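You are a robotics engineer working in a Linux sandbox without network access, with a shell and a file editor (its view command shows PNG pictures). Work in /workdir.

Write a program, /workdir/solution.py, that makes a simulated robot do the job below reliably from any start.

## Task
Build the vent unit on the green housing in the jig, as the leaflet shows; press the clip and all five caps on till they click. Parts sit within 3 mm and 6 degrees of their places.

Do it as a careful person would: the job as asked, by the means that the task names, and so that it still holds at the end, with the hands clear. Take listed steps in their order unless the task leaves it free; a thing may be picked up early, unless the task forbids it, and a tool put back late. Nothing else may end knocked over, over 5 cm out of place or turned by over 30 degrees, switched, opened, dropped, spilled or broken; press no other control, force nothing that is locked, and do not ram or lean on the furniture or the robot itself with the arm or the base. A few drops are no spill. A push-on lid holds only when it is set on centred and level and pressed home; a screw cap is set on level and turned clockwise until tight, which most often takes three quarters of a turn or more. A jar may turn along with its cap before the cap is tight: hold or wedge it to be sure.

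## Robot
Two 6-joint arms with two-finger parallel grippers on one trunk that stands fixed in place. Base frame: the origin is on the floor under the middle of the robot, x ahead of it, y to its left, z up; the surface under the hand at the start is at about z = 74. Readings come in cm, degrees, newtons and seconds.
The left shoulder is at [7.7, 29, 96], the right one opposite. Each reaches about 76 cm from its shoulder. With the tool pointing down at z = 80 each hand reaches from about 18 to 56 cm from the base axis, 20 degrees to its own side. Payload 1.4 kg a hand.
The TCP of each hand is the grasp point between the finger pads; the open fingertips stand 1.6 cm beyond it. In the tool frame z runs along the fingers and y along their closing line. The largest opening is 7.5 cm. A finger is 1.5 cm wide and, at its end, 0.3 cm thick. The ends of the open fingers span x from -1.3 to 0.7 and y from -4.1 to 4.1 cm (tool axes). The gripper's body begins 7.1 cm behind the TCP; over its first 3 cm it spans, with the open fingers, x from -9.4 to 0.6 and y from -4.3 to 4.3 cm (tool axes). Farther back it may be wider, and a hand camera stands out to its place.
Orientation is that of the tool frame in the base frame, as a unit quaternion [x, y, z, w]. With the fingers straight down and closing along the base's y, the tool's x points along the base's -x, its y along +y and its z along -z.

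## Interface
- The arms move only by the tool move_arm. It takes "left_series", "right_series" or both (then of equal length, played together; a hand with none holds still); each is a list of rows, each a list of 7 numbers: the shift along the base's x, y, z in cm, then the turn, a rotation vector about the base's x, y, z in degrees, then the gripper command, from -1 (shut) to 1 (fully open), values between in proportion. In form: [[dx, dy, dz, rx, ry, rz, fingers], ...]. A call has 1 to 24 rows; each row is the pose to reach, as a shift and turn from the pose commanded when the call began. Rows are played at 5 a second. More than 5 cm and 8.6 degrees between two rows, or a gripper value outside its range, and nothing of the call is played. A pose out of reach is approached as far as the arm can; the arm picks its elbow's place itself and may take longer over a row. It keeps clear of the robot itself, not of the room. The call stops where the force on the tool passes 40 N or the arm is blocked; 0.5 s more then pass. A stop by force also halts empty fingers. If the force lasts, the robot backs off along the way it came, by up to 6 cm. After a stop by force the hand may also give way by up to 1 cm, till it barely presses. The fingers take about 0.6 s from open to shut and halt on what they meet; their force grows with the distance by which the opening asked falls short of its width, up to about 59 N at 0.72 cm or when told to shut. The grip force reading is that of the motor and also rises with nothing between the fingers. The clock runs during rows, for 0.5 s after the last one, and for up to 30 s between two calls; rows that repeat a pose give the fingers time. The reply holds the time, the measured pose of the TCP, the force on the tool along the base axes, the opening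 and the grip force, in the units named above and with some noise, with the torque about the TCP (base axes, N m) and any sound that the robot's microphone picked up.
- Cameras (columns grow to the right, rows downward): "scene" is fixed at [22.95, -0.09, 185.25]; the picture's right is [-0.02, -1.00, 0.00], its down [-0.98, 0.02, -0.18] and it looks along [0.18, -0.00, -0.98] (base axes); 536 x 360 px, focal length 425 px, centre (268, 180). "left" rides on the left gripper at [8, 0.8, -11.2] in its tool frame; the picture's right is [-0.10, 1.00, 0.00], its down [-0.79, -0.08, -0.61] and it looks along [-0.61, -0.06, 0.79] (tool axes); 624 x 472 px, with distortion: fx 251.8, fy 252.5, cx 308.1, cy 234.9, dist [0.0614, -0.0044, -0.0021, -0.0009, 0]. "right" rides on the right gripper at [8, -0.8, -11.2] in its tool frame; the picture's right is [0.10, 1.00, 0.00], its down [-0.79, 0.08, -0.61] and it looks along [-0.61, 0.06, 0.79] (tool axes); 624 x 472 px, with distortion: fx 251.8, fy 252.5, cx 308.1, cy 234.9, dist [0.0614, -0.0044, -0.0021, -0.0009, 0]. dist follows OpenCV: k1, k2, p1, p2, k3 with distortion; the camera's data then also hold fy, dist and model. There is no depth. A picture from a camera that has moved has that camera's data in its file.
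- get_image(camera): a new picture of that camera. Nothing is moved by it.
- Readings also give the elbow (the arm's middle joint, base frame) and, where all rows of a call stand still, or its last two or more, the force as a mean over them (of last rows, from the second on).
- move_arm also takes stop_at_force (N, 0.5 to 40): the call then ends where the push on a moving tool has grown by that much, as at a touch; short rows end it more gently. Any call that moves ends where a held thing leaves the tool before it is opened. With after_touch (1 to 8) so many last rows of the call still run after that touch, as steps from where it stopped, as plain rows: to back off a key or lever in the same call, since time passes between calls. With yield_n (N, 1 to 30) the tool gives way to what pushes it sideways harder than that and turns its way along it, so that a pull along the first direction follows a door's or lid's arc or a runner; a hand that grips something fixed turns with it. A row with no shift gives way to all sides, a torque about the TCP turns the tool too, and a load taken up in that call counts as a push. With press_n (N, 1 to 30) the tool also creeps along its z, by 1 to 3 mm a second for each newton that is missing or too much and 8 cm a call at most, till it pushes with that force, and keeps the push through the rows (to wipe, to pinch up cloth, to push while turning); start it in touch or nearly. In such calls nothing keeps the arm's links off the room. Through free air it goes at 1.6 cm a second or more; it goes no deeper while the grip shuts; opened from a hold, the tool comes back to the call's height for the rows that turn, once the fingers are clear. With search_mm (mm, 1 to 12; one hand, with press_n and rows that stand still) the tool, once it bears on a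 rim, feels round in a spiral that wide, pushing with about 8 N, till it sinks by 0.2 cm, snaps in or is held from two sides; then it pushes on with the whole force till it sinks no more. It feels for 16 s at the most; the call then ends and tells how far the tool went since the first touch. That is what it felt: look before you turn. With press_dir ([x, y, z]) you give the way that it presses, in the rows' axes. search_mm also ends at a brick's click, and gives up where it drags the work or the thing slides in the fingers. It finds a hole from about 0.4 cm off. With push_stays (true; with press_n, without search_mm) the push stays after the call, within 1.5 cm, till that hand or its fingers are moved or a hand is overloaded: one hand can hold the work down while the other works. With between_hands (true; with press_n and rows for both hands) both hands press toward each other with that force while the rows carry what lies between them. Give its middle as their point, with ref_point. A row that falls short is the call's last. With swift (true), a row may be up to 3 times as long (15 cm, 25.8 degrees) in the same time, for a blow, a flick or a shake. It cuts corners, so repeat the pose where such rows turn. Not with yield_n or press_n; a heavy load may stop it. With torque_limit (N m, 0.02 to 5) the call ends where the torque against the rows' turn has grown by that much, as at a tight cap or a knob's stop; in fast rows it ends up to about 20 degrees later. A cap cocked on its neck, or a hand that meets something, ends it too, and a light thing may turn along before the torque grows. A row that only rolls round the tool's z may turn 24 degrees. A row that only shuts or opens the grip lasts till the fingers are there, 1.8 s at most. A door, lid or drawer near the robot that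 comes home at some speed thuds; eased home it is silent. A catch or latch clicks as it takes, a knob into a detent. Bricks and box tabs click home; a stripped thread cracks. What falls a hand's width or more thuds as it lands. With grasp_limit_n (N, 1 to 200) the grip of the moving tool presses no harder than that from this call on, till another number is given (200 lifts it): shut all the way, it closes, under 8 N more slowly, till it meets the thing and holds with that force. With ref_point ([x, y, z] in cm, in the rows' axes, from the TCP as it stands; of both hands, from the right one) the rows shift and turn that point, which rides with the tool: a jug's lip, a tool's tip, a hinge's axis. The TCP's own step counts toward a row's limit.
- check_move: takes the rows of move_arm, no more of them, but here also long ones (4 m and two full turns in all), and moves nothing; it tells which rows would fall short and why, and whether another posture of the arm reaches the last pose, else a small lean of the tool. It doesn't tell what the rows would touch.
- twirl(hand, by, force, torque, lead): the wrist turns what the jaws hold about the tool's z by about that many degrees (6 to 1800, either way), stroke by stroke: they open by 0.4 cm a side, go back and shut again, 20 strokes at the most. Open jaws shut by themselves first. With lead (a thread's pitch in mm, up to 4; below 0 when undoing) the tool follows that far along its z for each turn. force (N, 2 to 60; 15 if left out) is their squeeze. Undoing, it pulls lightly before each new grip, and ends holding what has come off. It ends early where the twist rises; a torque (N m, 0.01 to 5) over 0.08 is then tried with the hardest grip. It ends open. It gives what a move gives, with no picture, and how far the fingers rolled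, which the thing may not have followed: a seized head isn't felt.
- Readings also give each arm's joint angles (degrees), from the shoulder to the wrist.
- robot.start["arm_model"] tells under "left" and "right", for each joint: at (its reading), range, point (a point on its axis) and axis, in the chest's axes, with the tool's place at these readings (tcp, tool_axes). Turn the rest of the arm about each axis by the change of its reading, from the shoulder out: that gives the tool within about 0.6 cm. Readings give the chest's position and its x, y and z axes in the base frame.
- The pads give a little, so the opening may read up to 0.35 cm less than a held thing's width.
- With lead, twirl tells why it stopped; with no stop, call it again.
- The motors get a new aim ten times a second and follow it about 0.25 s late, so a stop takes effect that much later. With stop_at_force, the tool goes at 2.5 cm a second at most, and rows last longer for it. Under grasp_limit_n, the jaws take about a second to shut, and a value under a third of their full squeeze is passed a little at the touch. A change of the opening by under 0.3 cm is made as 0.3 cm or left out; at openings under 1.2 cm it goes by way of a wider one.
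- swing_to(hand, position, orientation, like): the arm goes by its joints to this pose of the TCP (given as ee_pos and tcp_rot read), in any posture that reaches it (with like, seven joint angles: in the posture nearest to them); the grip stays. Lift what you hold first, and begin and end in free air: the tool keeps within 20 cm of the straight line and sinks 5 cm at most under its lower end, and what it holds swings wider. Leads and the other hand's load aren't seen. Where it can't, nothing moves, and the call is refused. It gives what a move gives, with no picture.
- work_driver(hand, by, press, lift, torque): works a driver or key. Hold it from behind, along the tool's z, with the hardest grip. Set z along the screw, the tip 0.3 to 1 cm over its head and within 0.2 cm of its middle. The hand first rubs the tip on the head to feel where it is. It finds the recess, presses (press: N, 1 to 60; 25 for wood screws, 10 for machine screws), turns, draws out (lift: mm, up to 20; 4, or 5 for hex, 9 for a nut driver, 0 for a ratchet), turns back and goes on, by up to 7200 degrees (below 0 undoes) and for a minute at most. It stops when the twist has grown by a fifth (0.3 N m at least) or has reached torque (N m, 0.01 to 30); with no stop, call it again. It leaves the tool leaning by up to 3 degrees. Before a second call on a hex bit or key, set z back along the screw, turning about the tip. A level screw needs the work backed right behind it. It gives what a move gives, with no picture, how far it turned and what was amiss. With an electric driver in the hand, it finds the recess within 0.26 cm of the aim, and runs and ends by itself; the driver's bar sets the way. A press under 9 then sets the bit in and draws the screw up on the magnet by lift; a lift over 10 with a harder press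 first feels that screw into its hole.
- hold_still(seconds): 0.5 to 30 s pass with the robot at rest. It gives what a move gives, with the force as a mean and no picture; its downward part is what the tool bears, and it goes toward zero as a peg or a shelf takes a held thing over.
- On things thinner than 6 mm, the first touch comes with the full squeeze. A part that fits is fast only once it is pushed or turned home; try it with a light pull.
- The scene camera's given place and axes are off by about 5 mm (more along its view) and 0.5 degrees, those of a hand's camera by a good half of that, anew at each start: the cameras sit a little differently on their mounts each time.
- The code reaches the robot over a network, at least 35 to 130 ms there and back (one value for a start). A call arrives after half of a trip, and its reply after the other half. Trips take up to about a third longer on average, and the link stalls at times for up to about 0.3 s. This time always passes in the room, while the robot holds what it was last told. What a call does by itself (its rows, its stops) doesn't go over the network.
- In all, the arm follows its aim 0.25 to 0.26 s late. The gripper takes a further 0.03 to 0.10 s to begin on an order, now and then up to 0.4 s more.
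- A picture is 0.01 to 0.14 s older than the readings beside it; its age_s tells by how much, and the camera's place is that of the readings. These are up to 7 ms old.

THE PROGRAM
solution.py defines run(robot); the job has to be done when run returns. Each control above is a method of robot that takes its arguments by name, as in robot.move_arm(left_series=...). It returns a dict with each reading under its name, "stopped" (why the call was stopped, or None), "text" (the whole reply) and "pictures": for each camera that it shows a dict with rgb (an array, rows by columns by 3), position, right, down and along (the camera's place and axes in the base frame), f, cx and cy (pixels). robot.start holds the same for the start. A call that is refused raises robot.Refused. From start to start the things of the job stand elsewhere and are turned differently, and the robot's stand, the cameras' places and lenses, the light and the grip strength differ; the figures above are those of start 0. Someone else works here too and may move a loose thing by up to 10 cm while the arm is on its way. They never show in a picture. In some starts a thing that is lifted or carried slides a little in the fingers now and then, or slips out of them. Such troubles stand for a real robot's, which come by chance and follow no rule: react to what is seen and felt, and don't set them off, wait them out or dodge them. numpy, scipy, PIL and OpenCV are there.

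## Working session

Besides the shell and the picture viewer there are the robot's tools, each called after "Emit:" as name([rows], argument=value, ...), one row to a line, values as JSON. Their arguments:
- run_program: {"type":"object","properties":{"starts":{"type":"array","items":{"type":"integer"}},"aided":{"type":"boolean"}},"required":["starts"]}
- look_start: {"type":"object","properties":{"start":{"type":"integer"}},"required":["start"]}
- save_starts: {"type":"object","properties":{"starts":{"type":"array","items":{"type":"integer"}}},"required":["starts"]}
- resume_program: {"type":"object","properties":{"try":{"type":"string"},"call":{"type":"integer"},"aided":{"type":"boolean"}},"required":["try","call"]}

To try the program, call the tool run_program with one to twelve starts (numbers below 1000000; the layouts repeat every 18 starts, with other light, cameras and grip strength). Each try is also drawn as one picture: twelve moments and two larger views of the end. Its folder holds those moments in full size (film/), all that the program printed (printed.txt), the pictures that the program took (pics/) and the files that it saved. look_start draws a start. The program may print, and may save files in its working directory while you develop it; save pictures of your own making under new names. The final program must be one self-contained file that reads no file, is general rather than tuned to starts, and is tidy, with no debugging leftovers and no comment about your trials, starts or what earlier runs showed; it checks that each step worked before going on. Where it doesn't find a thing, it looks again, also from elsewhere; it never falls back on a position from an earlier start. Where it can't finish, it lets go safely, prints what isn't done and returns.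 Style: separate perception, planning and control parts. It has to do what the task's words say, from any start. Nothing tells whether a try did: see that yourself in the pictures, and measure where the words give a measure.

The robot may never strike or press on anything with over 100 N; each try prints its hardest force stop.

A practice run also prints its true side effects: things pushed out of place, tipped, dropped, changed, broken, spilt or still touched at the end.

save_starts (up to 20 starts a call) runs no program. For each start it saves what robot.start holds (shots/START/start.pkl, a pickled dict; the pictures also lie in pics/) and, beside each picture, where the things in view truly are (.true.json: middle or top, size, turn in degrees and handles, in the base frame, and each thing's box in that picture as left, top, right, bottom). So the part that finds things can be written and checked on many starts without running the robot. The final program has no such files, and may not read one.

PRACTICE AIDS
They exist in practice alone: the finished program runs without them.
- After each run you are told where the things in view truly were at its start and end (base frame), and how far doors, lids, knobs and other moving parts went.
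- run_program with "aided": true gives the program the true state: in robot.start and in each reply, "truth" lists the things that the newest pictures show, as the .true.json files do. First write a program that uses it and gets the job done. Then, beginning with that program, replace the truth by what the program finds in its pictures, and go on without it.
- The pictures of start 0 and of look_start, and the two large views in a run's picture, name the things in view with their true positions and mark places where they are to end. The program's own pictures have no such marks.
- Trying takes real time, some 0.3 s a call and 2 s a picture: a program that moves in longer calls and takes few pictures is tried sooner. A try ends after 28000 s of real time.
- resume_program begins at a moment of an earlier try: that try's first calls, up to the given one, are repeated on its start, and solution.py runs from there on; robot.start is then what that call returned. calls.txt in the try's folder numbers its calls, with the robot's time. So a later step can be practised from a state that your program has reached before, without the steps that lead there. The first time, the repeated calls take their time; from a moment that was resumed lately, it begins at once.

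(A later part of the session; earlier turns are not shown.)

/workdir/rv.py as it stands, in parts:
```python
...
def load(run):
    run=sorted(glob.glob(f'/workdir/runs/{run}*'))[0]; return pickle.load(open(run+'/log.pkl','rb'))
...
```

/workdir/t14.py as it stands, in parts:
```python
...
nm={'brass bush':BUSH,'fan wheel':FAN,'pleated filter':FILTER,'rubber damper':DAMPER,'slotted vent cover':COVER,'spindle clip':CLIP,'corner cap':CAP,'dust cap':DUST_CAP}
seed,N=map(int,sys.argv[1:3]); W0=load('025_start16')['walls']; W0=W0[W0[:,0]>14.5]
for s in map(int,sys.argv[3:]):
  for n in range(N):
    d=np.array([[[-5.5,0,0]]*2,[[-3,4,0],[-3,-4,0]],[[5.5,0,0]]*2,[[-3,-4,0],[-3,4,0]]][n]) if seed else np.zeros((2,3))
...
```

```bash
cd /workdir; cat > t40.py <<'EOF'
from rv import *
for r in ('025_start16','025_start9','025_start4','025_start13','028_start23','028_start18'):
    W=load(r)['walls']; print(r,len(W),W.min(0).round(1),W.max(0).round(1))
EOF
python3 t40.py; cat rv.py; cat mk.py build.py; cat devlog.py x_job.py src/devlog.py src/x_job.py 2>/dev/null; cat sm.py
```

```text
025_start16 2830 [-36.6 -75.    1.5] [89.4 69.  23.8]
025_start9 2640 [-25.8 -75.    1.5] [89.4 69.  23.8]
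025_start4 2974 [-42.6 -75.    1.5] [89.4 69.  23.8]
025_start13 3191 [-37.8 -75.    1.5] [89.4 69.  23.8]
028_start23 2961 [-37.8 -75.    1.5] [89.4 69.  23.8]
028_start18 2693 [-36.6 -75.    1.5] [89.4 69.  23.8]
"""review helpers: python3 rv.py RUN first last [crop]"""
from dv import *
import json,sys,glob
HOUS={**{s:(51.8,5.3) for s in(0,3,5,11,16)},**{s:(41.8,15.3) for s in(1,2,6,9,14)},4:(56.8,.3),**{s:(51.8,10.3) for s in(7,8,10)},12:(51.8,.3),13:(51.8,.3),15:(46.8,15.3),17:(51.8,15.3)}
KN={k.name:k for k in KINDS}
def load(run):
    run=sorted(glob.glob(f'/workdir/runs/{run}*'))[0]; return pickle.load(open(run+'/log.pkl','rb'))
def pic_of(v):
    rgb=cv2.imdecode(v['png'],1); l=v['lens']; G=v['given']
    return Picture(dict(rgb=rgb,f=l['focal'][0],fy=l['focal'][1],cx=l['centre'][0]+.5,cy=l['centre'][1]+.5,dist=[l[k] for k in('k1','k2','p1','p2','k3')],position=G[:3,3],right=G[:3,0],down=G[:3,1],along=G[:3,2]))
def view_of(v,anchored=True):
    op=v['opening']
    th=[(hand_shape(op),np.eye(4))]+([(KN[v['load'][0]].shape,v['load'][1])] if v['load'] else [])
    return View(pic_of(v),v['anchored'] if anchored else v['camera'],seen_from(v['mount'],th))
def bench_of(b,D=None):
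    B=Bench(); B.loose=[Part(KN[n],T) for n,T in b['loose']]; B.fitted=[Part(KN[n],T) for n,T in b['fitted']]; B.rack=b['rack']
    if D: B.walls=D['walls']; B.off_table=D['off']
    return B
def overlay(D,n,box=None,s=1,dots=True):
    v=D['views'][n-1]; im=gam(cv2.imdecode(v['png'],1)[...,::-1].copy()); im=cv2.resize(im,None,fx=s,fy=s,interpolation=cv2.INTER_CUBIC)
    for f in D['fits'] if dots else []:
        if f['n']==n and (f['support']>.3 or f['name']=='jig'):
            for p,w,r in zip(f['uv'],f['w'],f['miss']):
                c=(0,255,255) if w>.2 and abs(r)<.7 else (0,0,255) if w>.2 else (255,0,255)
                cv2.circle(im,tuple(int(x) for x in np.round(((p+.5)*s-.5)*8)),6 if s<2 else 8,c,-1,cv2.LINE_AA,3)
    im=cv2.rotate(im,cv2.ROTATE_180)
    return im if box is None else im[box[1]*s:box[3]*s,box[0]*s:box[2]*s]
def sheet(D,ns,box=None,s=1,cols=4,scale=1,dots=True):
    mont([overlay(D,n,box,s,dots) for n in ns],cols,'/workdir/v/m.png',scale,['p%d c%d %s'%(n,D['views'][n-1]['call'],D['views'][n-1]['side'][0]) for n in ns])
def truth(s):
    T=json.load(open(f'/workdir/shots/{s%18}/pics/000_scene.true.json'))['things']
    for h in('left','right'):
        for t in json.load(open(f'/workdir/shots/{s%18}/pics/000_{h}.true.json'))['things']:
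            if not any(t['centre']==u['centre'] for u in T): T.append(t)
    return [(t['name'],np.array(t['centre'][:2])-HOUS[s%18]) for t in T]
def make(cls,d): o=cls.__new__(cls); o.__dict__.update(d); return o
def arms_of(S):
    arms=[]
    for a,c,k in S['arms']:
        arm=make(Arm,a); arm.chain=make(Chain,c); arm.calibration=make(Calibration,k); arm.calibration.chain=arm.chain; arm.correction=np.eye(4); arms.append(arm)
    return arms
if __name__=='__main__':
    D=load(sys.argv[1]); ns=[int(x) for x in sys.argv[2].split(',')] if ',' in sys.argv[2] else list(range(int(sys.argv[2]),min(int(sys.argv[3]),len(D['views']))+1))
    m=sys.argv[-1]
    if m=='c': sheet(D,ns,(190,170,430,370),2,3 if len(ns)<=9 else 4,1 if len(ns)<=9 else .8)
    elif m=='p': sheet(D,ns,(190,170,430,370),2,3 if len(ns)<=9 else 4,1 if len(ns)<=9 else .8,False)
    else: sheet(D,ns,None,1,4 if len(ns)>6 else 3 if len(ns)>4 else 2,.62 if len(ns)>6 else .8 if len(ns)>4 else 1)
"""mk.py [RUN SEAT [LAST]] : dev build, optionally resuming"""
import sys,build,pickle,glob,base64,zlib
build.lib(); state='';last=99
if len(sys.argv)>2:
    run=sorted(glob.glob(f'/workdir/runs/{sys.argv[1]}*'))[0]; S=pickle.load(open(run+'/log.pkl','rb'))['states'][int(sys.argv[2])]
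    state=base64.b64encode(zlib.compress(pickle.dumps(S))).decode(); print('resume',run.split('/')[-1],'call',S['call'])
    if len(sys.argv)>3: last=int(sys.argv[3])
elif len(sys.argv)==2: last=int(sys.argv[1])
open('solution.py','w').write(build.text()+'\n\n'+open('devlog.py').read()+f'\nSTATE={state!r}\nLAST={last}\n'+open('x_job.py').read())
import glob,sys
def text(): return ''.join(open(f).read() for f in sorted(glob.glob('/workdir/src/*.py')))
def lib(): open('/workdir/lib.py','w').write(text())
if __name__=='__main__':
    lib()
    if len(sys.argv)>1:
        t=text().rstrip()+'\n'
        for f in sys.argv[1:]:
            if f!='final': t+='\n\n'+open(f).read()
        open('/workdir/solution.py','w').write(t)
import pickle, time, base64, zlib, traceback, os
np.set_printoptions(precision=2, suppress=True, linewidth=170)
DEV = dict(views=[], moves=[], fits=[], notes=[], states={}, n=0, calls=0, t=0)
def note(*a):
    t=' '.join(('%.2f'%x if isinstance(x,float) else str(x)) for x in a); DEV['notes'].append('[c%d p%d t%.0f] '%(DEV['calls'],DEV['n'],DEV['t'])+t)
class Proxy:
    def __init__(s, robot): s._r = robot; s.start = robot.start; s.Refused = robot.Refused
    def __getattr__(s, name):
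        f = getattr(s._r, name)
        def call(**k):
            DEV['calls'] += 1
            try: r = f(**k)
            except s.Refused as e: note('REFUSED', name, e); raise
            DEV['t'] = r.get('t', DEV['t'])
            if 'truth' in r and r['truth']: DEV['truth'] = r['truth']
            if name != 'get_image':
                extra = [l for l in r['text'].split('\n') if not l.startswith(('t:','left_','right_','chest','left joints','right joints')) and 'stops so far' not in l]
                if extra: note('    reply', name, ' | '.join(extra)[:330])
            return r
        return call
_look = Arm.look
def look(self):
    v = _look(self); DEV['n'] += 1; v.picture.n = DEV['n']
    DEV['views'].append(dict(n=DEV['n'], side=self.side, png=cv2.imencode('.png', v.picture.rgb.astype(np.uint8))[1], lens=v.picture.lens.__dict__, given=v.picture.given,
        camera=v.camera, anchored=v.camera, joints=self.joints, opening=self.opening, mount=self.mount, load=self.load and (self.load.kind.name, self.load.pose), taken=self.load and self.load.taken, call=DEV['calls'], bench=bench_state(), truth=DEV.get('truth')))
    return v
Arm.look = look
_learn = Arm.learn
def learn(self, camera, information):
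    _learn(self, camera, information); DEV['views'][-1]['anchored'] = camera
Arm.learn = learn
def bench_state():
    b = DEV['job'].bench
    return dict(loose=[(p.kind.name,p.pose) for p in b.loose], fitted=[(p.kind.name,p.pose) for p in b.fitted], rack=b.rack)
_play = Arm.play
def play(self, rows, **o):
    before = self.joints, self.aim; r = _play(self, rows, **o)
    DEV['moves'].append(dict(call=DEV['calls'], side=self.side, rows=np.array(rows), before=before, joints=self.joints, options=o, grip=self.grip, tool=self.tool(), reply={k:v for k,v in r.items() if k!='pictures'}))
    return r
Arm.play = play
_fit = fit_edges
def fit_edges(picture, pivot, things, others, prior, reach, start=np.zeros(6)):
    f = _fit(picture, pivot, things, others, prior, reach, start); e = f.edges
    if hasattr(picture,'n'):
        name = 'jig' if things[0][0] is JIG else ([k.name for k in KINDS if k.shape is things[0][0]]+['other'])[0]
        DEV['fits'].append(dict(n=picture.n, name=name, support=f.support, step=step_between(pivot,f.pose), uv=picture.lens.project(e.points).astype(np.float32), w=e.weights.astype(np.float32), miss=e.misses(np.eye(4)).astype(np.float32) if len(e.points) else [], pose=f.pose))
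    return f
_init = Job.__init__
def init(self, robot):
    DEV['job'] = self; _init(self, robot)
Job.__init__ = init
_fill = Job.fill
def fill(self, seat):
    k = [s is seat for s in SEATS].index(True); plain = lambda o, *no: {a: (list(b) if isinstance(b, list) else b) for a, b in o.__dict__.items() if a not in no}
    DEV['states'][k] = dict(call=DEV['calls'], seat=k, bench=bench_state(), rest=plain(self.bench, 'loose', 'fitted'), active=self.active.side,
        arms=[(plain(a, 'robot', 'chain', 'calibration', 'first_picture'), plain(a.chain), plain(a.calibration, 'chain')) for a in self.arms])
    note('=== seat', k); return _fill(self, seat)
Job.fill = fill
def restored(robot, S):
    def make(cls, d): o = cls.__new__(cls); o.__dict__.update(d); return o
    KN = {k.name: k for k in KINDS}; job = make(Job, dict(robot=robot, bench=Bench(), arms=[])); job.bench.__dict__.update(S['rest']); DEV['job'] = job
    job.bench.loose, job.bench.fitted = ([Part(KN[n], T) for n, T in S['bench'][w]] for w in ('loose', 'fitted'))
    for a, c, k in S['arms']:
        arm = make(Arm, dict(dict(clicked=False, drag=.5), **a)); arm.robot = robot; arm.chain = make(Chain, c); arm.calibration = make(Calibration, k); arm.calibration.chain = arm.chain; job.arms.append(arm)
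    job.active = [a for a in job.arms if a.side == S['active']][0]; DEV['calls'] = S['call']
    return job
def dump(robot):
    job = DEV['job']
    DEV['start'] = {k:v for k,v in robot.start.items() if k!='pictures'}
    DEV['cal'] = {a.side:(a.calibration.base,a.calibration.errors,a.mount) for a in job.arms}
    DEV['walls'] = job.bench.walls; DEV['off'] = job.bench.off_table; DEV['bench']=bench_state(); DEV.pop('job')
    pickle.dump(DEV, open('log.pkl','wb')); open('notes.txt','w').write('\n'.join(DEV['notes'])+'\n')
def run(robot):
    robot=Proxy(robot)
    try:
        if STATE:
            S=pickle.loads(zlib.decompress(base64.b64decode(STATE))); job=restored(robot,S); first=S['seat']
        else:
            job=Job(robot); job.survey(); first=0
            note('missing',[k.name for k in job.bench.missing()])
        for seat in SEATS[first:LAST+1]: job.fill(seat)
        print('DONE')
    except Exception:
        traceback.print_exc(); note(traceback.format_exc())
    try: job.withdraw()
    except Exception: traceback.print_exc()
    note('cpu %.0f'%time.process_time())
    dump(robot)
"""sm.py RUN : per seat summary (gates g, stirs s, presses p, troubles)"""
import sys,glob,re
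for a in sys.argv[1:]:
  for d in sorted(glob.glob(f'runs/{a}*')):
    try: t=open(d+'/notes.txt').read()
    except FileNotFoundError: print(d,'no notes'); continue
    o=[];tr=[]
    for part in t.split('=== seat ')[1:]:
        k=int(part.split()[0]); g,s,p=(part.count(w) for w in('  gate ','  stir ','  press '))
        o.append('%d:%s%s%s'%(k,'g%d'%g if g!=1 else '','s%d'%s if s else '','p%d'%p if p>1 else ''))
        tr+=['   seat %d %s'%(k,l[:170]) for l in part.split('\n') if 'TROUBLE' in l or 'REFUSED' in l or 'Stuck' in l and 'raise' not in l or 'stopped' in l or 'out of reach' in l or re.search('heard: (?!snap)',l)]
    print(d[5:],' '.join(x for x in o if not x.endswith(':')),'| snaps',t.count('heard: snap'),'|',t.split('\n')[0][-40:] if 'missing' in t.split('\n')[0] else [l[-50:] for l in t.split('\n') if 'missing' in l]); print(*tr,sep='\n',end='\n' if tr else '')
```

```bash
cd /workdir; cat /tmp/b.txt; kill -- -$(cat /tmp/bash_jobs.1000/17d0dabf0fa5/pid); ls runs | tail -30; python3 - <<'EOF'
s=open('t14.py').read()
s=s.replace("; W0=load('025_start16')['walls']; W0=W0[W0[:,0]>14.5]","\ndef walls(s):\n    r=[d for d in sorted(glob.glob('runs/02[58]_*')) if int(d.split('start')[1])%18==s] or ['runs/025_start9']; W=load(r[-1][5:])['walls']; return W[W[:,0]>14.5]")
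s=s.replace("  for n in range(N):","  W0=walls(s)\n  for n in range(N):")
open('t14.py','w').write(s)
EOF
(timeout 500 python3 t14.py 1 4 9 2 1 6 14 > /tmp/a.txt 2>&1 &) ; python3 mk.py 99
```

```text
13 0 filL32/12t14 16s
13 1 filL32/12t14 15s
12 0 filL32/12t14 16s
12 1 filL32/12t14 16s
017_start2
018_start2
019_start2
020_start2
021_start18
021_start22
022_start22
023_start22
024_start16
024_start22
025_start11
025_start13
025_start16
025_start17
025_start4
025_start9
026_start16
027_start16
028_start18
028_start19
028_start21
028_start23
028_start24
028_start25
028_start26
028_start28
028_start30
028_start32
028_start33
028_start34bash: kill: (-7058) - No such process
```

Emit:
run_program(starts=[18,23,25,19,16], aided=true)

```text
start 18: the program ran to its end; ended at 1472 s after 1081 calls; force stops 0; side effects: none; picture: runs/029_start18/film.png
truly, at the start (base frame, cm): brass bush middle [35.5, 9.0, 75.2], turned 87.0 degrees; fan wheel middle [65.0, -15.2, 75.1], turned 89.0 degrees; pleated filter middle [60.8, 38.0, 76.9], turned 0.0 degrees; rubber damper middle [52.8, -20.4, 74.6], turned -59.0 degrees; pleated filter middle [60.8, 33.5, 76.9], turned 0.0 degrees; rubber damper middle [43.9, -9.7, 74.6], turned -68.0 degrees; pleated filter middle [60.8, 29.0, 76.9], turned 0.0 degrees; rubber damper middle [38.4, -28.3, 74.6], turned -94.0 degrees; pleated filter middle [60.8, 24.5, 76.9], turned 0.0 degrees; rubber damper middle [33.5, -29.6, 74.6], turned 98.0 degrees; slotted vent cover middle [42.5, 35.9, 75.0], turned -126.0 degrees; spindle clip middle [65.6, 4.6, 74.5], turned 120.0 degrees; corner cap middle [36.4, 3.7, 74.7], turned 148.0 degrees; corner cap middle [48.3, -46.4, 74.7], turned 6.0 degrees; corner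 cap middle [47.6, -21.4, 74.7], turned -20.0 degrees; corner cap middle [48.6, -12.1, 74.7], turned 91.0 degrees
truly, at the end (base frame, cm): fan wheel middle [52.8, 5.2, 77.2], turned 119.0 degrees; pleated filter middle [61.0, 41.9, 75.0], turned 0.0 degrees; rubber damper middle [52.8, -20.4, 74.6], turned -59.0 degrees; pleated filter middle [61.4, 33.5, 76.9], turned 0.0 degrees; rubber damper middle [43.9, -9.7, 74.6], turned -68.0 degrees; pleated filter middle [59.1, 5.2, 78.2], turned -90.0 degrees; rubber damper middle [38.4, -28.3, 74.6], turned -94.0 degrees; pleated filter middle [52.8, -1.2, 77.6], turned 0.0 degrees; rubber damper middle [33.5, -29.6, 74.6], turned 98.0 degrees; slotted vent cover middle [42.5, 35.9, 75.0], turned -126.0 degrees; spindle clip middle [52.7, 5.2, 78.8], turned 138.0 degrees; corner cap middle [36.4, 3.7, 74.7], turned 148.0 degrees; corner cap middle [48.3, -46.4, 74.7], turned 6.0 degrees; corner cap middle [47.6, -21.4, 74.7], turned -20.0 degrees; corner cap middle [48.6, -12.1, 74.7], turned 91.0 degrees; dust cap middle [36.9, -14.2, 74.7], turned -130.0 degrees
Beginning this step anew: the filter won't go on
Beginning this step anew: the filter won't go on
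Beginning this step anew: the filter won't go on
Beginning this step anew: the filter won't go on
Traceback (most recent call last):
  File "solution.py", line 2043, in run
    for seat in SEATS[first:LAST+1]: job.fill(seat)
                                     ~~~~~~~~^^^^^^
  File "solution.py", line 2016, in fill
    note('=== seat', k); return _fill(self, seat)
                                ~~~~~^^^^^^^^^^^^
  File "solution.py", line 1927, in fill
    if self.advance(seat):
       ~~~~~~~~~~~~^^^^^^
  File "solution.py", line 1910, in advance
    self.put(arm, seat, transfer.place)
    ~~~~~~~~^^^^^^^^^^^^^^^^^^^^^^^^^^^
  File "solution.py", line 1873, in put
    if not any(self.insert(arm, seat, shifted(place, ahead @ [*shift, 0])) for shift in SHIFTS):
           ~~~^^^^^^^^^^^^^^^^^^^^^^^^^^^^^^^^^^^^^^^^^^^^^^^^^^^^^^^^^^^^^^^^^^^^^^^^^^^^^^^^^
  File "solution.py", line 1873, in <genexpr>
    if not any(self.insert(arm, seat, shifted(place, ahead @ [*shift, 0])) for shift in SHIFTS):
               ~~~~~~~~~~~^^^^^^^^^^^^^^^^^^^^^^^^^^^^^^^^^^^^^^^^^^^^^^^^
  File "solution.py", line 1853, in insert
    arm.rub([at(bottom, move) for move in moves], load.pose[:3, 3])
    ~~~~~~~^^^^^^^^^^^^^^^^^^^^^^^^^^^^^^^^^^^^^^^^^^^^^^^^^^^^^^^^
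  File "solution.py", line 1554, in rub
    self.play_all(resting(tools) + self.bearing(point, 2.5))
    ~~~~~~~~~~~~~^^^^^^^^^^^^^^^^^^^^^^^^^^^^^^^^^^^^^^^^^^^
  File "solution.py", line 1496, in play_all
    stopped = self.play(some)["stopped"]
              ~~~~~~~~~^^^^^^
  File "solution.py", line 1996, in play
    before = self.joints, self.aim; r = _play(self, rows, **o)
                                        ~~~~~^^^^^^^^^^^^^^^^^
  File "solution.py", line 1482, in play
    reply = self.robot.move_arm(**{self.side + "_series": series}, **options)
  File "solution.py", line 1971, in call
    try: r = f(**k)
             ~^^^^^
Refused: row 1 steps farther than a row can; nothing moved

start 23: the program ran to its end; ended at 1085 s after 812 calls; force stops 0; side effects: none; picture: runs/029_start23/film.png
truly, at the start (base frame, cm): brass bush middle [47.4, -25.8, 75.2], turned -117.0 degrees; fan wheel middle [37.7, -2.3, 75.1], turned -4.0 degrees; pleated filter middle [60.8, 38.0, 76.9], turned 0.0 degrees; rubber damper middle [60.7, -17.9, 74.6], turned 73.0 degrees; pleated filter middle [60.8, 33.5, 76.9], turned 0.0 degrees; rubber damper middle [49.8, -32.8, 74.6], turned -122.0 degrees; pleated filter middle [60.8, 29.0, 76.9], turned 0.0 degrees; rubber damper middle [42.6, -14.8, 74.6], turned -42.0 degrees; pleated filter middle [60.8, 24.5, 76.9], turned 0.0 degrees; rubber damper middle [40.7, -32.4, 74.6], turned 75.0 degrees; slotted vent cover middle [45.0, 33.1, 75.0], turned 116.0 degrees; spindle clip middle [53.4, -9.6, 74.5], turned 60.0 degrees; corner cap middle [35.3, 11.6, 74.7], turned -107.0 degrees; corner cap middle [31.5, -28.3, 74.7], turned -126.0 degrees; corner cap middle [42.7, -22.6, 74.7], turned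 119.0 degrees; corner cap middle [48.8, -12.4, 74.7], turned -168.0 degrees
truly, at the end (base frame, cm): fan wheel middle [51.9, 5.3, 76.6], turned 15.0 degrees; pleated filter middle [45.5, 5.2, 76.9], turned -90.0 degrees; rubber damper middle [46.3, 10.9, 78.2], turned -168.0 degrees; pleated filter middle [51.9, -1.1, 76.9], turned 0.0 degrees; rubber damper middle [57.4, -0.3, 78.2], turned -81.0 degrees; rubber damper middle [57.4, 10.9, 78.2], turned -29.0 degrees; pleated filter middle [51.9, 11.6, 76.9], turned 0.0 degrees; rubber damper middle [46.3, -0.3, 78.2], turned 64.0 degrees; slotted vent cover middle [51.9, 5.3, 79.8], turned 90.0 degrees; corner cap middle [57.5, -0.3, 79.8], turned -87.0 degrees; corner cap middle [46.3, 10.9, 79.8], turned -56.0 degrees; corner cap middle [46.3, -0.3, 79.8], turned 138.0 degrees; corner cap middle [57.5, 10.9, 79.8], turned -148.0 degrees; dust cap middle [51.9, 5.3, 80.6], turned -47.0 degrees
DONE

start 25: the program ran to its end; ended at 1179 s after 867 calls; force stops 0; side effects: none; picture: runs/029_start25/film.png
truly, at the start (base frame, cm): brass bush middle [43.0, -4.4, 75.2], turned -35.0 degrees; fan wheel middle [55.1, -11.0, 75.1], turned 16.0 degrees; pleated filter middle [60.8, 43.0, 76.9], turned 0.0 degrees; rubber damper middle [35.1, 21.5, 74.6], turned 162.0 degrees; pleated filter middle [60.8, 38.5, 76.9], turned 0.0 degrees; rubber damper middle [49.9, -24.5, 74.6], turned 58.0 degrees; pleated filter middle [60.8, 34.0, 76.9], turned 0.0 degrees; rubber damper middle [65.8, -26.6, 74.6], turned 153.0 degrees; pleated filter middle [60.8, 29.5, 76.9], turned 0.0 degrees; rubber damper middle [38.3, 4.5, 74.6], turned 137.0 degrees; slotted vent cover middle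 [44.8, 41.7, 75.0], turned 129.0 degrees; spindle clip middle [54.1, -37.3, 74.5], turned -74.0 degrees; corner cap middle [43.8, -12.1, 74.7], turned 130.0 degrees; corner cap middle [46.2, -16.3, 74.7], turned 28.0 degrees; corner cap middle [41.6, -20.4, 74.7], turned -162.0 degrees; corner cap middle [35.5, -1.8, 74.7], turned -29.0 degrees
truly, at the end (base frame, cm): fan wheel middle [51.8, 10.2, 76.6], turned 35.0 degrees; pleated filter middle [45.4, 10.2, 76.9], turned -90.0 degrees; rubber damper middle [46.2, 4.6, 78.2], turned 109.0 degrees; pleated filter middle [51.8, 3.9, 76.9], turned 0.0 degrees; rubber damper middle [57.3, 4.6, 78.2], turned 176.0 degrees; slotted vent cover middle [51.8, 10.3, 79.8], turned 90.0 degrees; corner cap middle [57.4, 15.8, 79.8], turned 170.0 degrees; corner cap middle [46.2, 15.8, 79.8], turned 87.0 degrees; corner cap middle [46.2, 4.6, 79.8], turned -132.0 degrees; corner cap middle [57.4, 4.6, 79.8], turned 11.0 degrees; dust cap middle [51.8, 10.3, 80.6], turned 131.0 degrees; vent housing middle [51.8, 10.2, 77.4], turned -90.0 degrees
Beginning this step anew: the corner cap has slipped out of the fingers
DONE

start 19: the program ran to its end; ended at 991 s after 813 calls; force stops 0; side effects: none; picture: runs/029_start19/film.png
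truly, at the start (base frame, cm): brass bush middle [27.5, 21.2, 75.2], turned -34.0 degrees; fan wheel middle [60.4, -13.2, 75.1], turned 136.0 degrees; pleated filter middle [50.8, 48.0, 76.9], turned 0.0 degrees; rubber damper middle [43.4, -23.0, 74.6], turned -8.0 degrees; pleated filter middle [50.8, 43.5, 76.9], turned 0.0 degrees; rubber damper middle [37.6, -23.1, 74.6], turned 10.0 degrees; pleated filter middle [50.8, 39.0, 76.9], turned 0.0 degrees; rubber damper middle [32.4, -35.2, 74.6], turned 124.0 degrees; pleated filter middle [50.8, 34.5, 76.9], turned 0.0 degrees; rubber damper middle [25.8, 12.5, 74.6], turned -39.0 degrees; slotted vent cover middle [33.9, 45.2, 75.0], turned 98.0 degrees; spindle clip middle [22.3, 26.1, 74.5], turned 116.0 degrees; corner cap middle [31.4, -13.7, 74.7], turned -36.0 degrees; corner cap middle [31.2, 13.8, 74.7], turned 152.0 degrees; corner cap middle [47.7, -1.5, 74.7], turned 132.0 degrees; corner cap middle [31.7, -1.8, 74.7], turned 115.0 degrees
truly, at the end (base frame, cm): fan wheel middle [41.8, 15.3, 76.6], turned 166.0 degrees; pleated filter middle [35.5, 15.3, 76.9], turned -90.0 degrees; pleated filter middle [41.9, 21.7, 76.9], turned 0.0 degrees; slotted vent cover middle [41.9, 15.3, 79.8], turned 0.0 degrees; corner cap middle [47.4, 20.9, 79.8], turned 41.0 degrees; corner cap middle [36.2, 20.9, 79.8], turned 122.0 degrees; corner cap middle [36.3, 9.7, 79.8], turned 121.0 degrees; corner cap middle [47.5, 9.7, 79.8], turned 135.0 degrees; dust cap middle [41.9, 15.3, 80.6], turned 12.0 degrees; vent housing middle [41.8, 15.3, 77.4], turned -90.0 degrees
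Beginning this step anew: the cover isn't where it was
DONE

start 16: the program ran to its end; ended at 1236 s after 930 calls; force stops 0; side effects: none; picture: runs/029_start16/film.png
truly, at the start (base frame, cm): brass bush middle [41.1, -9.5, 75.2], turned -96.0 degrees; fan wheel middle [62.8, -12.5, 75.1], turned -35.0 degrees; pleated filter middle [60.8, 38.0, 76.9], turned 0.0 degrees; rubber damper middle [50.7, -31.1, 74.6], turned -83.0 degrees; pleated filter middle [60.8, 33.5, 76.9], turned 0.0 degrees; rubber damper middle [58.1, -35.0, 74.6], turned -145.0 degrees; pleated filter middle [60.8, 29.0, 76.9], turned 0.0 degrees; rubber damper middle [44.5, -37.0, 74.6], turned -178.0 degrees; pleated filter middle [60.8, 24.5, 76.9], turned 0.0 degrees; rubber damper middle [51.5, -37.4, 74.6], turned -7.0 degrees; slotted vent cover middle [43.6, 27.5, 75.0], turned -58.0 degrees; spindle clip middle [77.3, -30.4, 74.5], turned 99.0 degrees; corner cap middle [51.1, -8.3, 74.7], turned -79.0 degrees; corner cap middle [46.9, -10.8, 74.7], turned -33.0 degrees; corner cap middle [33.6, -11.0, 74.7], turned 133.0 degrees; corner cap middle [43.3, -15.7, 74.7], turned 85.0 degrees
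truly, at the end (base frame, cm): fan wheel middle [51.9, 5.3, 76.6], turned -15.0 degrees; pleated filter middle [45.5, 5.3, 76.9], turned -90.0 degrees; rubber damper middle [46.3, -0.3, 78.2], turned -102.0 degrees; pleated filter middle [51.9, 11.6, 76.9], turned 0.0 degrees; rubber damper middle [46.3, 10.9, 78.2], turned -4.0 degrees; rubber damper middle [57.4, -0.3, 78.2], turned -136.0 degrees; pleated filter middle [51.9, -1.1, 76.9], turned 0.0 degrees; slotted vent cover middle [51.9, 5.3, 79.8], turned -90.0 degrees; corner cap middle [46.3, 10.9, 79.8], turned -59.0 degrees; corner cap middle [57.5, 10.9, 79.8], turned -4.0 degrees; corner cap middle [57.4, -0.3, 79.8], turned 164.0 degrees; corner cap middle [46.2, -0.3, 79.8], turned 96.0 degrees; dust cap middle [51.9, 5.3, 80.6], turned 80.0 degrees; vent housing middle [51.9, 5.3, 77.4], turned -90.0 degrees
DONE
```

```bash
cd /workdir; python3 sm.py 029; cat /tmp/a.txt; sed -n '/=== seat 2/,$p' runs/029_start18/notes.txt | cut -c1-220 | head -150
```

```text
029_start16 3:g3s5 4:s1 5:s1 6:s1 9:s1 13:s1 14:s1 | snaps 6 | [c36 p16 t64] missing []
029_start18 3:s1 4:g2s3 5:g28s52 | snaps 1 | [c36 p16 t59] missing []
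   seat 5 [c493 p60 t644]   TROUBLE the filter won't go on
   seat 5 [c648 p69 t865]   TROUBLE the filter won't go on
   seat 5 [c805 p78 t1088]   TROUBLE the filter won't go on
   seat 5 [c963 p87 t1312]   TROUBLE the filter won't go on
   seat 5 [c1068 p94 t1451] REFUSED move_arm row 1 steps farther than a row can; nothing moved
   seat 5     stopped = self.play(some)["stopped"]
029_start19 3:s1 4:s1 5:s1 6:s1 15:s1 | snaps 6 | [c37 p16 t63] missing []
   seat 11 [c558 p91 t711]   TROUBLE the cover isn't where it was
029_start23 3:s1 4:s1 5:s1 6:s1 13:s1 14:s1 16:s1 | snaps 6 | [c37 p16 t64] missing []
   seat 2 [c153 p33 t232]     reply move_arm heard: snap | stopped in row 3 (right hand): the arm was blocked; the commanded pose is now the measured one
029_start25 3:s2 4:s1 5:s1 6:s1 7:s1 8:s1 9:s1 10:s1 13:s1 14:s1 15:s1 | snaps 6 | [c37 p16 t66] missing []
   seat 15 [c755 p120 t1019]     reply move_arm stopped in row 14 (right hand): the held thing left the tool; the commanded pose is now the measured one
   seat 15 [c757 p120 t1022]   TROUBLE the corner cap has slipped out of the fingers
[c124 p29 t177] === seat 2
[c124 p29 t177] spindle clip cost 12.5 [13.91 -0.76] -> [-15.   9.   0.] tilt 0
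[c126 p30 t183]   measure 0.89/0.93 [0.23 0.08 0.25]
[c134 p30 t192]   table True 0.28
[c136 p31 t194]   measure 0.30/0.40 [-0.05  0.07  0.01]
[c137 p31 t196]   take right lean 50 err [-0.    0.11 -0.16] [-0.04 -0.01 -0.23] open 1.67
[c151 p31 t215] spindle clip cost 5.0 [-14.72   9.58] -> [0.  0.  3.7] tilt 0
[c154 p32 t223]   measure 0.85/0.90 [-0.21 -0.5  -0.09]
[c163 p32 t233]   table True -0.15
[c165 p33 t235]   measure 0.69/0.82 [-0.12 -0.11 -0.06]
[c168 p33 t239]   take left lean 21 err [-0.07  0.07  0.01] [0.07 0.   0.11] open 1.69
[c170 p34 t244]   load 0.82/0.91 35 [ 0.1  -0.01 -0.05 -0.05 -0.96  0.  ] moved [ 0.08 -0.08 -0.05] anchor True [ 0.06  0.12 -0.03]
[c179 p35 t252]   load 0.78/0.83 35 [ 0.14 -0.01 -0.08 -0.06 -0.19  0.  ] moved [ 0.02 -0.02 -0.02] anchor True [-0.01  0.07  0.07]
[c184 p35 t256]   gate True [-0.03  0.04  4.39  0.54  0.45 -0.08]
[c189 p35 t260]   down [ 0.09 -0.1   3.8   0.4   0.12 -0.12] 0.53
[c190 p35 t261]     push 7 False [-0.06  0.15 -0.08] [-1.3  0.6  7.9]
[c191 p35 t262]     push 12 False [-0.18  0.3  -0.14] [-3.1  1.3 11.7]
[c192 p35 t264]     reply move_arm heard: snap
[c192 p35 t264]     push 16 True [-0.27  0.31 -0.26] [ 0.4 -0.1 16.8]
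[c193 p35 t265]   press True [ 0.14 -0.    3.66  0.55  0.29  0.06] 1.69
[c194 p36 t265]   load 0.86/0.94 34 [ 0.15 -0.01 -0.09 -0.12 -0.18  0.  ] moved [ 0.01 -0.   -0.01] anchor True [ 0.   -0.09  0.02]
[c194 p36 t265]   seated: in-hand error [ 0.14 -0.09 -0.04] camera at [-8.55  8.31  9.68]
[c197 p36 t270] === seat 3
[c197 p36 t270] filter cost 12.1 [ 8.4  24.59] -> [6.3  0.   2.65] tilt 14
[c199 p37 t273]   measure 0.86/0.94 [ 0.11 -0.07 -0.08]
[c201 p38 t275]   measure 0.80/0.83 [-0.01 -0.03 -0.05]
[c206 p38 t280]   take left lean 32 err [ 0.09 -0.    0.07] [0.21 0.03 0.04] open 0.41
[c208 p39 t285]   load 0.94/0.93 55 [ 0.04  0.01 -0.07 -0.23 -0.03  0.28] moved [ 0.02 -0.04 -0.07] anchor True [ 0.15 -0.15  0.05]
[c214 p40 t291]   load 0.96/0.94 52 [ 0.02  0.02 -0.04 -0.28 -0.15  0.31] moved [-0.    0.02  0.03] anchor True [-0.02 -0.1   0.04]
[c216 p40 t292]   gate True [ 0.   -0.24  4.19 -3.98 -0.28 -0.94]
[c221 p40 t296]   down [ 0.2  -0.51  3.47 -4.23 -0.53 -1.16] 0.47
[c224 p40 t307]   stir [ 0.01  0.13  2.97 -0.    0.24 -0.  ]
[c227 p40 t310]   down [ 0.08  0.03  2.86 -0.2  -0.02  0.03] 0.47
[c228 p41 t310]   load 0.84/0.87 31 [ 0.05  0.01 -0.06 -0.17 -0.28  0.16] moved [ 0.   -0.04 -0.01] anchor True [0.09 0.1  0.07]
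[c228 p41 t310]   rim [0.3  0.25 0.27 0.27]
[c229 p42 t310]   load 0.40/0.88 26 [ 0.05  0.   -0.09 -0.09  0.2   0.12] moved [ 0.    0.02 -0.04] anchor True [ 0. -0. -0.]
[c229 p42 t310]   seated: in-hand error [0.17 0.11 0.23] camera at [-1.13 15.    8.86]
[c234 p43 t317]   fitted 0.97 [ 0.01  0.03  0.06 -0.82  0.13 -0.52]
[c234 p43 t317] === seat 4
[c234 p43 t317] filter cost 5.9 [ 8.4  20.09] -> [-0.   -6.3   1.18] tilt 0
[c236 p44 t322]   measure 0.92/0.93 [ 0.34 -0.24  0.17]
[c238 p45 t324]   measure 0.94/0.87 [ 0.07 -0.19 -0.1 ]
[c245 p45 t330]   take left lean 27 err [ 0.    0.04 -0.18] [-0.08  0.02 -0.35] open 0.41
[c247 p46 t334]   load 0.70/0.86 57 [ 0.07  0.   -0.1  -0.58 -0.2   0.38] moved [ 0.08 -0.01 -0.1 ] anchor True [-0.18  0.06 -0.16]
[c252 p47 t339]   load 0.81/0.89 56 [-0.05  0.   -0.05 -0.82  5.36 -0.32] moved [-0.34 -0.02 -0.12] anchor True [0.11 0.05 0.04]
[c257 p47 t344]   gate True [ 0.09  0.08  3.8  -0.27  1.82  0.13]
[c263 p47 t348]   down [ 0.35 -0.14  3.17 -0.72  1.14  0.1 ] 0.31
[c266 p47 t359]   stir [-0.34  0.15  2.29  0.34  0.74 -0.1 ]
[c274 p47 t366]   down [-0.2   0.05  2.12  0.14  0.37 -0.1 ] 0.31
[c276 p47 t373]   stir [-0.3  -0.01  1.8  -0.36  0.85 -0.08]
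[c286 p47 t382]   down [-0.35 -0.07  1.8  -0.2   0.55 -0.23] 0.31
[c289 p48 t386]   load 0.03/0.59 41 [ 0.05  0.01 -0.15 -0.33  0.55  0.84] moved [0.29 0.06 0.06] anchor False [0. 0. 0.]
[c297 p48 t392]   gate True [ 0.14  0.02  4.1   0.5  -7.18 -0.08]
[c305 p48 t398]   down [ 0.73 -0.3   3.62 -0.18 -8.38 -0.32] 0.30
[c308 p48 t409]   stir [-0.13  0.    2.92  0.22  0.12  0.  ]
[c314 p48 t415]   down [-0.04  0.1   1.15  0.18  0.01  0.12] 0.30
[c315 p49 t415]   load 0.69/0.76 21 [-0.03  0.01  0.02 -0.06 -1.88 -0.16] moved [ 0.02 -0.03  0.24] anchor True [ 0.01 -0.11  0.01]
[c315 p49 t415]   rim [0.39 0.05 0.23 0.22]
[c316 p50 t415]   load 0.77/0.76 25 [-0.02  0.02  0.02 -0.19 -1.79  0.49] moved [ 0.01  0.03 -0.01] anchor True [ 0.01 -0.    0.  ]
[c316 p50 t415]   seated: in-hand error [ 0.   -0.    0.22] camera at [-14.64   0.92   9.47]
[c320 p51 t421]   fitted 0.97 [-0.    0.02 -0.03 -0.67  0.05 -0.24]
[c320 p51 t421] === seat 5
[c320 p51 t421] filter cost 4.9 [ 8.39 29.09] -> [0.   6.3  1.18] tilt 0
[c322 p52 t425]   measure 0.70/0.74 [ 0.23 -0.15  0.1 ]
[c324 p53 t427]   measure 0.87/0.82 [-0.01 -0.06 -0.03]
[c329 p53 t432]   take left lean 27 err [-0.06  0.05  0.04] [ 0.02 -0.01 -0.17] open 0.41
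[c331 p54 t435]   load 0.66/0.85 53 [ 0.12  0.01 -0.11 -0.3  -0.25  0.37] moved [ 0.13  0.   -0.1 ] anchor True [ 0.16 -0.13  0.06]
[c336 p55 t441]   load 0.63/0.86 56 [-0.02  0.   -0.08 -0.73  7.21 -0.81] moved [-0.45 -0.05 -0.17] anchor True [-0.    0.07  0.  ]
[c340 p55 t444]   gate True [ 0.25  0.11  4.09 -0.6   3.34 -0.17]
[c347 p55 t450]   down [ 0.43 -0.13  3.08 -0.77  2.95 -0.29] 0.38
[c350 p55 t460]   stir [-0.35  0.06  2.49  0.31  0.65 -0.05]
[c358 p55 t467]   down [-0.18  0.08  2.21  0.38  0.37 -0.13] 0.38
[c360 p55 t474]   stir [-0.31  0.08  2.04 -0.07  0.73  0.04]
[c369 p55 t482]   down [-0.16  0.03  2.03 -0.09  0.45 -0.16] 0.30
[c373 p56 t487]   load 0.01/0.45 55 [-0.02  0.   -0.08 -0.73  7.21 -0.81] moved [0. 0. 0.] anchor True [-0.06  0.07 -0.05]
[c377 p56 t490]   gate True [-0.21 -0.01  3.75  1.91  0.37 -0.46]
[c388 p56 t499]   down [-0.01  0.07  3.14  2.91 -0.85 -0.5 ] 0.30
[c391 p56 t510]   stir [-0.34  0.18  1.99  0.39  0.93 -0.17]
[c399 p56 t518]   down [-0.19  0.08  1.97  0.31  0.31 -0.19] 0.30
[c401 p56 t524]   stir [-0.32  0.09  1.59 -0.09  0.79 -0.01]
[c411 p56 t534]   down [-0.21  0.06  1.7   0.02  0.7  -0.24] 0.30
[c415 p57 t538]   load 0.01/0.42 53 [-0.02  0.   -0.08 -0.73  7.21 -0.81] moved [0. 0. 0.] anchor False [0. 0. 0.]
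[c420 p57 t543]   gate True [ 0.28  0.    4.22  1.12 -1.56  0.04]
[c422 p57 t545]   down [ 1.19 -0.37  4.5   0.23 -3.47  0.38] 0.30
[c427 p58 t549]   load 0.79/0.73 52 [ 0.25 -0.02 -0.26 -0.18  5.   -0.17] moved [ 0.38  0.02 -0.05] anchor True [0.04 0.03 0.03]
[c433 p58 t555]   gate True [ 0.41 -0.03  4.22  0.3  -6.92 -0.06]
[c435 p58 t556]   down [ 0.43 -0.05  4.19  0.42 -7.18 -0.02] 0.30
[c438 p58 t567]   stir [-0.13 -0.04  3.79  0.23  0.12 -0.22]
[c440 p58 t568]   down [ 0.02 -0.18  3.71  0.08 -0.22 -0.33] 0.30
[c442 p58 t575]   stir [ 0.04 -0.1   3.74 -0.2   0.16 -0.02]
[c445 p58 t577]   down [ 0.07 -0.18  3.74 -0.24  0.05 -0.06] 0.30
[c450 p59 t582]   load 0.69/0.75 55 [ 0.13  0.   -0.13 -0.19  0.59  0.32] moved [0.03 0.03 0.24] anchor False [0. 0. 0.]
[c455 p59 t587]   gate True [ 0.21  0.03  4.19 -0.03 -8.23  0.01]
[c457 p59 t588]   down [ 0.2  -0.13  4.22 -0.09 -8.35 -0.2 ] 0.30
[c460 p59 t599]   stir [-0.09 -0.04  3.84  0.13  0.31 -0.22]
[c463 p59 t601]   down [-0.1  -0.2   3.65  0.1   0.32 -0.37] 0.30
[c465 p59 t608]   stir [ 0.03 -0.1   3.72 -0.18  0.03 -0.01]
[c468 p59 t610]   down [ 0.05 -0.16  3.7  -0.26 -0.06 -0.04] 0.30
[c473 p60 t615]   load 0.67/0.62 56 [ 0.07 -0.   -0.06 -0.28  0.12  0.12] moved [-0.04 -0.01  0.07] anchor True [ 0.01  0.01 -0.02]
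[c478 p60 t619]   gate True [ 0.34 -0.01  4.22  0.25 -3.75  0.04]
[c482 p60 t622]   down [ 0.39 -0.11  3.99  0.14 -4.03 -0.02] 0.30
[c485 p60 t633]   stir [-0.12  0.07  3.92 -0.01  0.32 -0.27]
[c488 p60 t636]   down [-0.09  0.03  3.77 -0.01  0.29 -0.22] 0.30
[c490 p60 t642]   stir [0.03 0.2  3.83 0.04 0.19 0.29]
[c493 p60 t644]   down [ 0.16 -0.01  3.79 -0.12 -0.17  0.23] 0.30
[c493 p60 t644]   TROUBLE the filter won't go on
[c505 p60 t660] filter cost 4.9 [ 9.16 28.94] -> [0.   6.3  1.18] tilt 0
[c507 p61 t662]   measure 0.96/0.98 [ 0.18 -0.18  0.07]
[c509 p62 t664]   measure 0.62/0.78 [-0.08 -0.14 -0.  ]
[c514 p62 t669]   take left lean 27 err [-0.07  0.   -0.15] [-0.1   0.01 -0.38] open 0.41
[c516 p63 t672]   load 0.77/0.84 55 [ 0.03  0.01 -0.09 -0.11  0.    0.23] moved [ 0.03  0.01 -0.09] anchor True [ 0.   -0.1   0.02]
[c521 p64 t678]   load 0.76/0.74 58 [ 0.03  0.   -0.09 -0.22 -0.22  0.09] moved [ 0.01 -0.02  0.01] anchor True [ 0.02  0.08 -0.03]
[c526 p64 t682]   gate True [ 0.37 -0.03  4.13 -0.32 -4.33 -0.03]
[c529 p64 t684]   down [ 0.44 -0.03  4.04 -0.29 -4.54  0.  ] 0.30
[c532 p64 t696]   stir [-0.21 -0.15  3.8   0.02  0.38 -0.32]
[c535 p64 t698]   down [-0.05  0.01  3.72  0.09  0.08 -0.07] 0.30
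[c537 p64 t704]   stir [-0.04 -0.02  3.74 -0.1   0.18  0.16]
[c540 p64 t707]   down [ 0.05 -0.07  3.76 -0.21 -0.05  0.14] 0.30
[c546 p65 t712]   load 0.86/0.77 53 [ 0.02 -0.   -0.08 -0.17 -0.53 -0.13] moved [-0.   -0.01  0.02] anchor True [-0.03 -0.11 -0.  ]
[c549 p65 t715]   gate True [ 0.27 -0.02  4.19  0.   -4.52 -0.17]
[c551 p65 t717]   down [ 0.27 -0.06  4.06 -0.04 -4.6  -0.23] 0.34
[c554 p65 t728]   stir [-0.24 -0.08  3.75  0.05  0.36 -0.08]
[c557 p65 t730]   down [-0.2  -0.06  3.75  0.04  0.28 -0.06] 0.34
[c559 p65 t736]   stir [-0.18 -0.18  3.74 -0.32  0.25 -0.12]
[c562 p65 t738]   down [-0.12 -0.08  3.73 -0.32  0.18 -0.05] 0.34
[c567 p66 t743]   load 0.68/0.66 58 [ 0.04  0.   -0.1  -0.14 -0.21  0.17] moved [ 0.01  0.02 -0.03] anchor True [ 0.05  0.14 -0.01]
[c570 p66 t746]   gate True [ 0.22 -0.01  4.05 -0.17 -4.06  0.03]
[c572 p66 t748]   down [ 0.24 -0.02  4.01 -0.23 -4.13  0.03] 0.30
[c575 p66 t759]   stir [-0.16 -0.1   3.8   0.06  0.26 -0.2 ]
[c577 p66 t760]   down [-0.14 -0.1   3.78  0.04  0.2  -0.2 ] 0.30
[c579 p66 t767]   stir [-0.11 -0.07  3.78 -0.38  0.4   0.13]
[c582 p66 t769]   down [ 0.15 -0.18  3.8  -0.51 -0.13 -0.05] 0.30
[c587 p67 t774]   load 0.75/0.67 57 [ 0.06  0.   -0.12 -0.15 -0.18  0.13] moved [ 0.01 -0.   -0.02] anchor True [-0.07 -0.16 -0.03]
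[c590 p67 t777]   gate True [ 0.23 -0.04  4.13 -0.1  -4.03  0.  ]
[c593 p67 t779]   down [ 0.28 -0.01  3.95 -0.14 -4.1   0.07] 0.30
[c596 p67 t790]   stir [-0.17  0.06  3.73  0.07  0.54 -0.21]
[c599 p67 t792]   down [ 0.18 -0.03  3.7  -0.21 -0.27 -0.19] 0.30
[c601 p67 t798]   stir [ 0.07 -0.05  3.71 -0.15  0.25  0.14]
[c604 p67 t801]   down [ 0.06 -0.    3.66 -0.11  0.26  0.12] 0.30
[c609 p68 t805]   load 0.74/0.72 53 [ 0.04  0.01 -0.1  -0.11  0.01  0.33] moved [-0.02  0.02  0.01] anchor True [0.06 0.14 0.04]
[c614 p68 t810]   gate True [ 0.2  -0.01  4.04  0.02 -4.21  0.04]
[c616 p68 t811]   down [ 0.22 -0.02  4.    0.03 -4.26 -0.  ] 0.30
[c619 p68 t822]   stir [-0.27  0.07  3.75  0.21  0.54 -0.4 ]
[c622 p68 t824]   down [ 0.03 -0.08  3.74 -0.08 -0.12 -0.4 ] 0.30
[c624 p68 t831]   stir [ 0.07  0.03  3.74 -0.43  0.02  0.16]
[c627 p68 t833]   down [ 0.06 -0.08  3.75 -0.45 -0.05  0.09] 0.30
[c632 p69 t838]   load 0.68/0.68 56 [ 0.04  0.01 -0.1  -0.29 -0.05  0.17] moved [ 0.   -0.02  0.01] anchor True [ 0.03  0.05 -0.02]
[c634 p69 t840]   gate True [ 0.3   0.01  4.19 -0.48 -4.23 -0.19]
[c637 p69 t843]   down [ 0.31 -0.    4.   -0.42 -4.35 -0.23] 0.30
[c640 p69 t854]   stir [-0.06  0.06  3.99  0.1   0.01 -0.07]
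```

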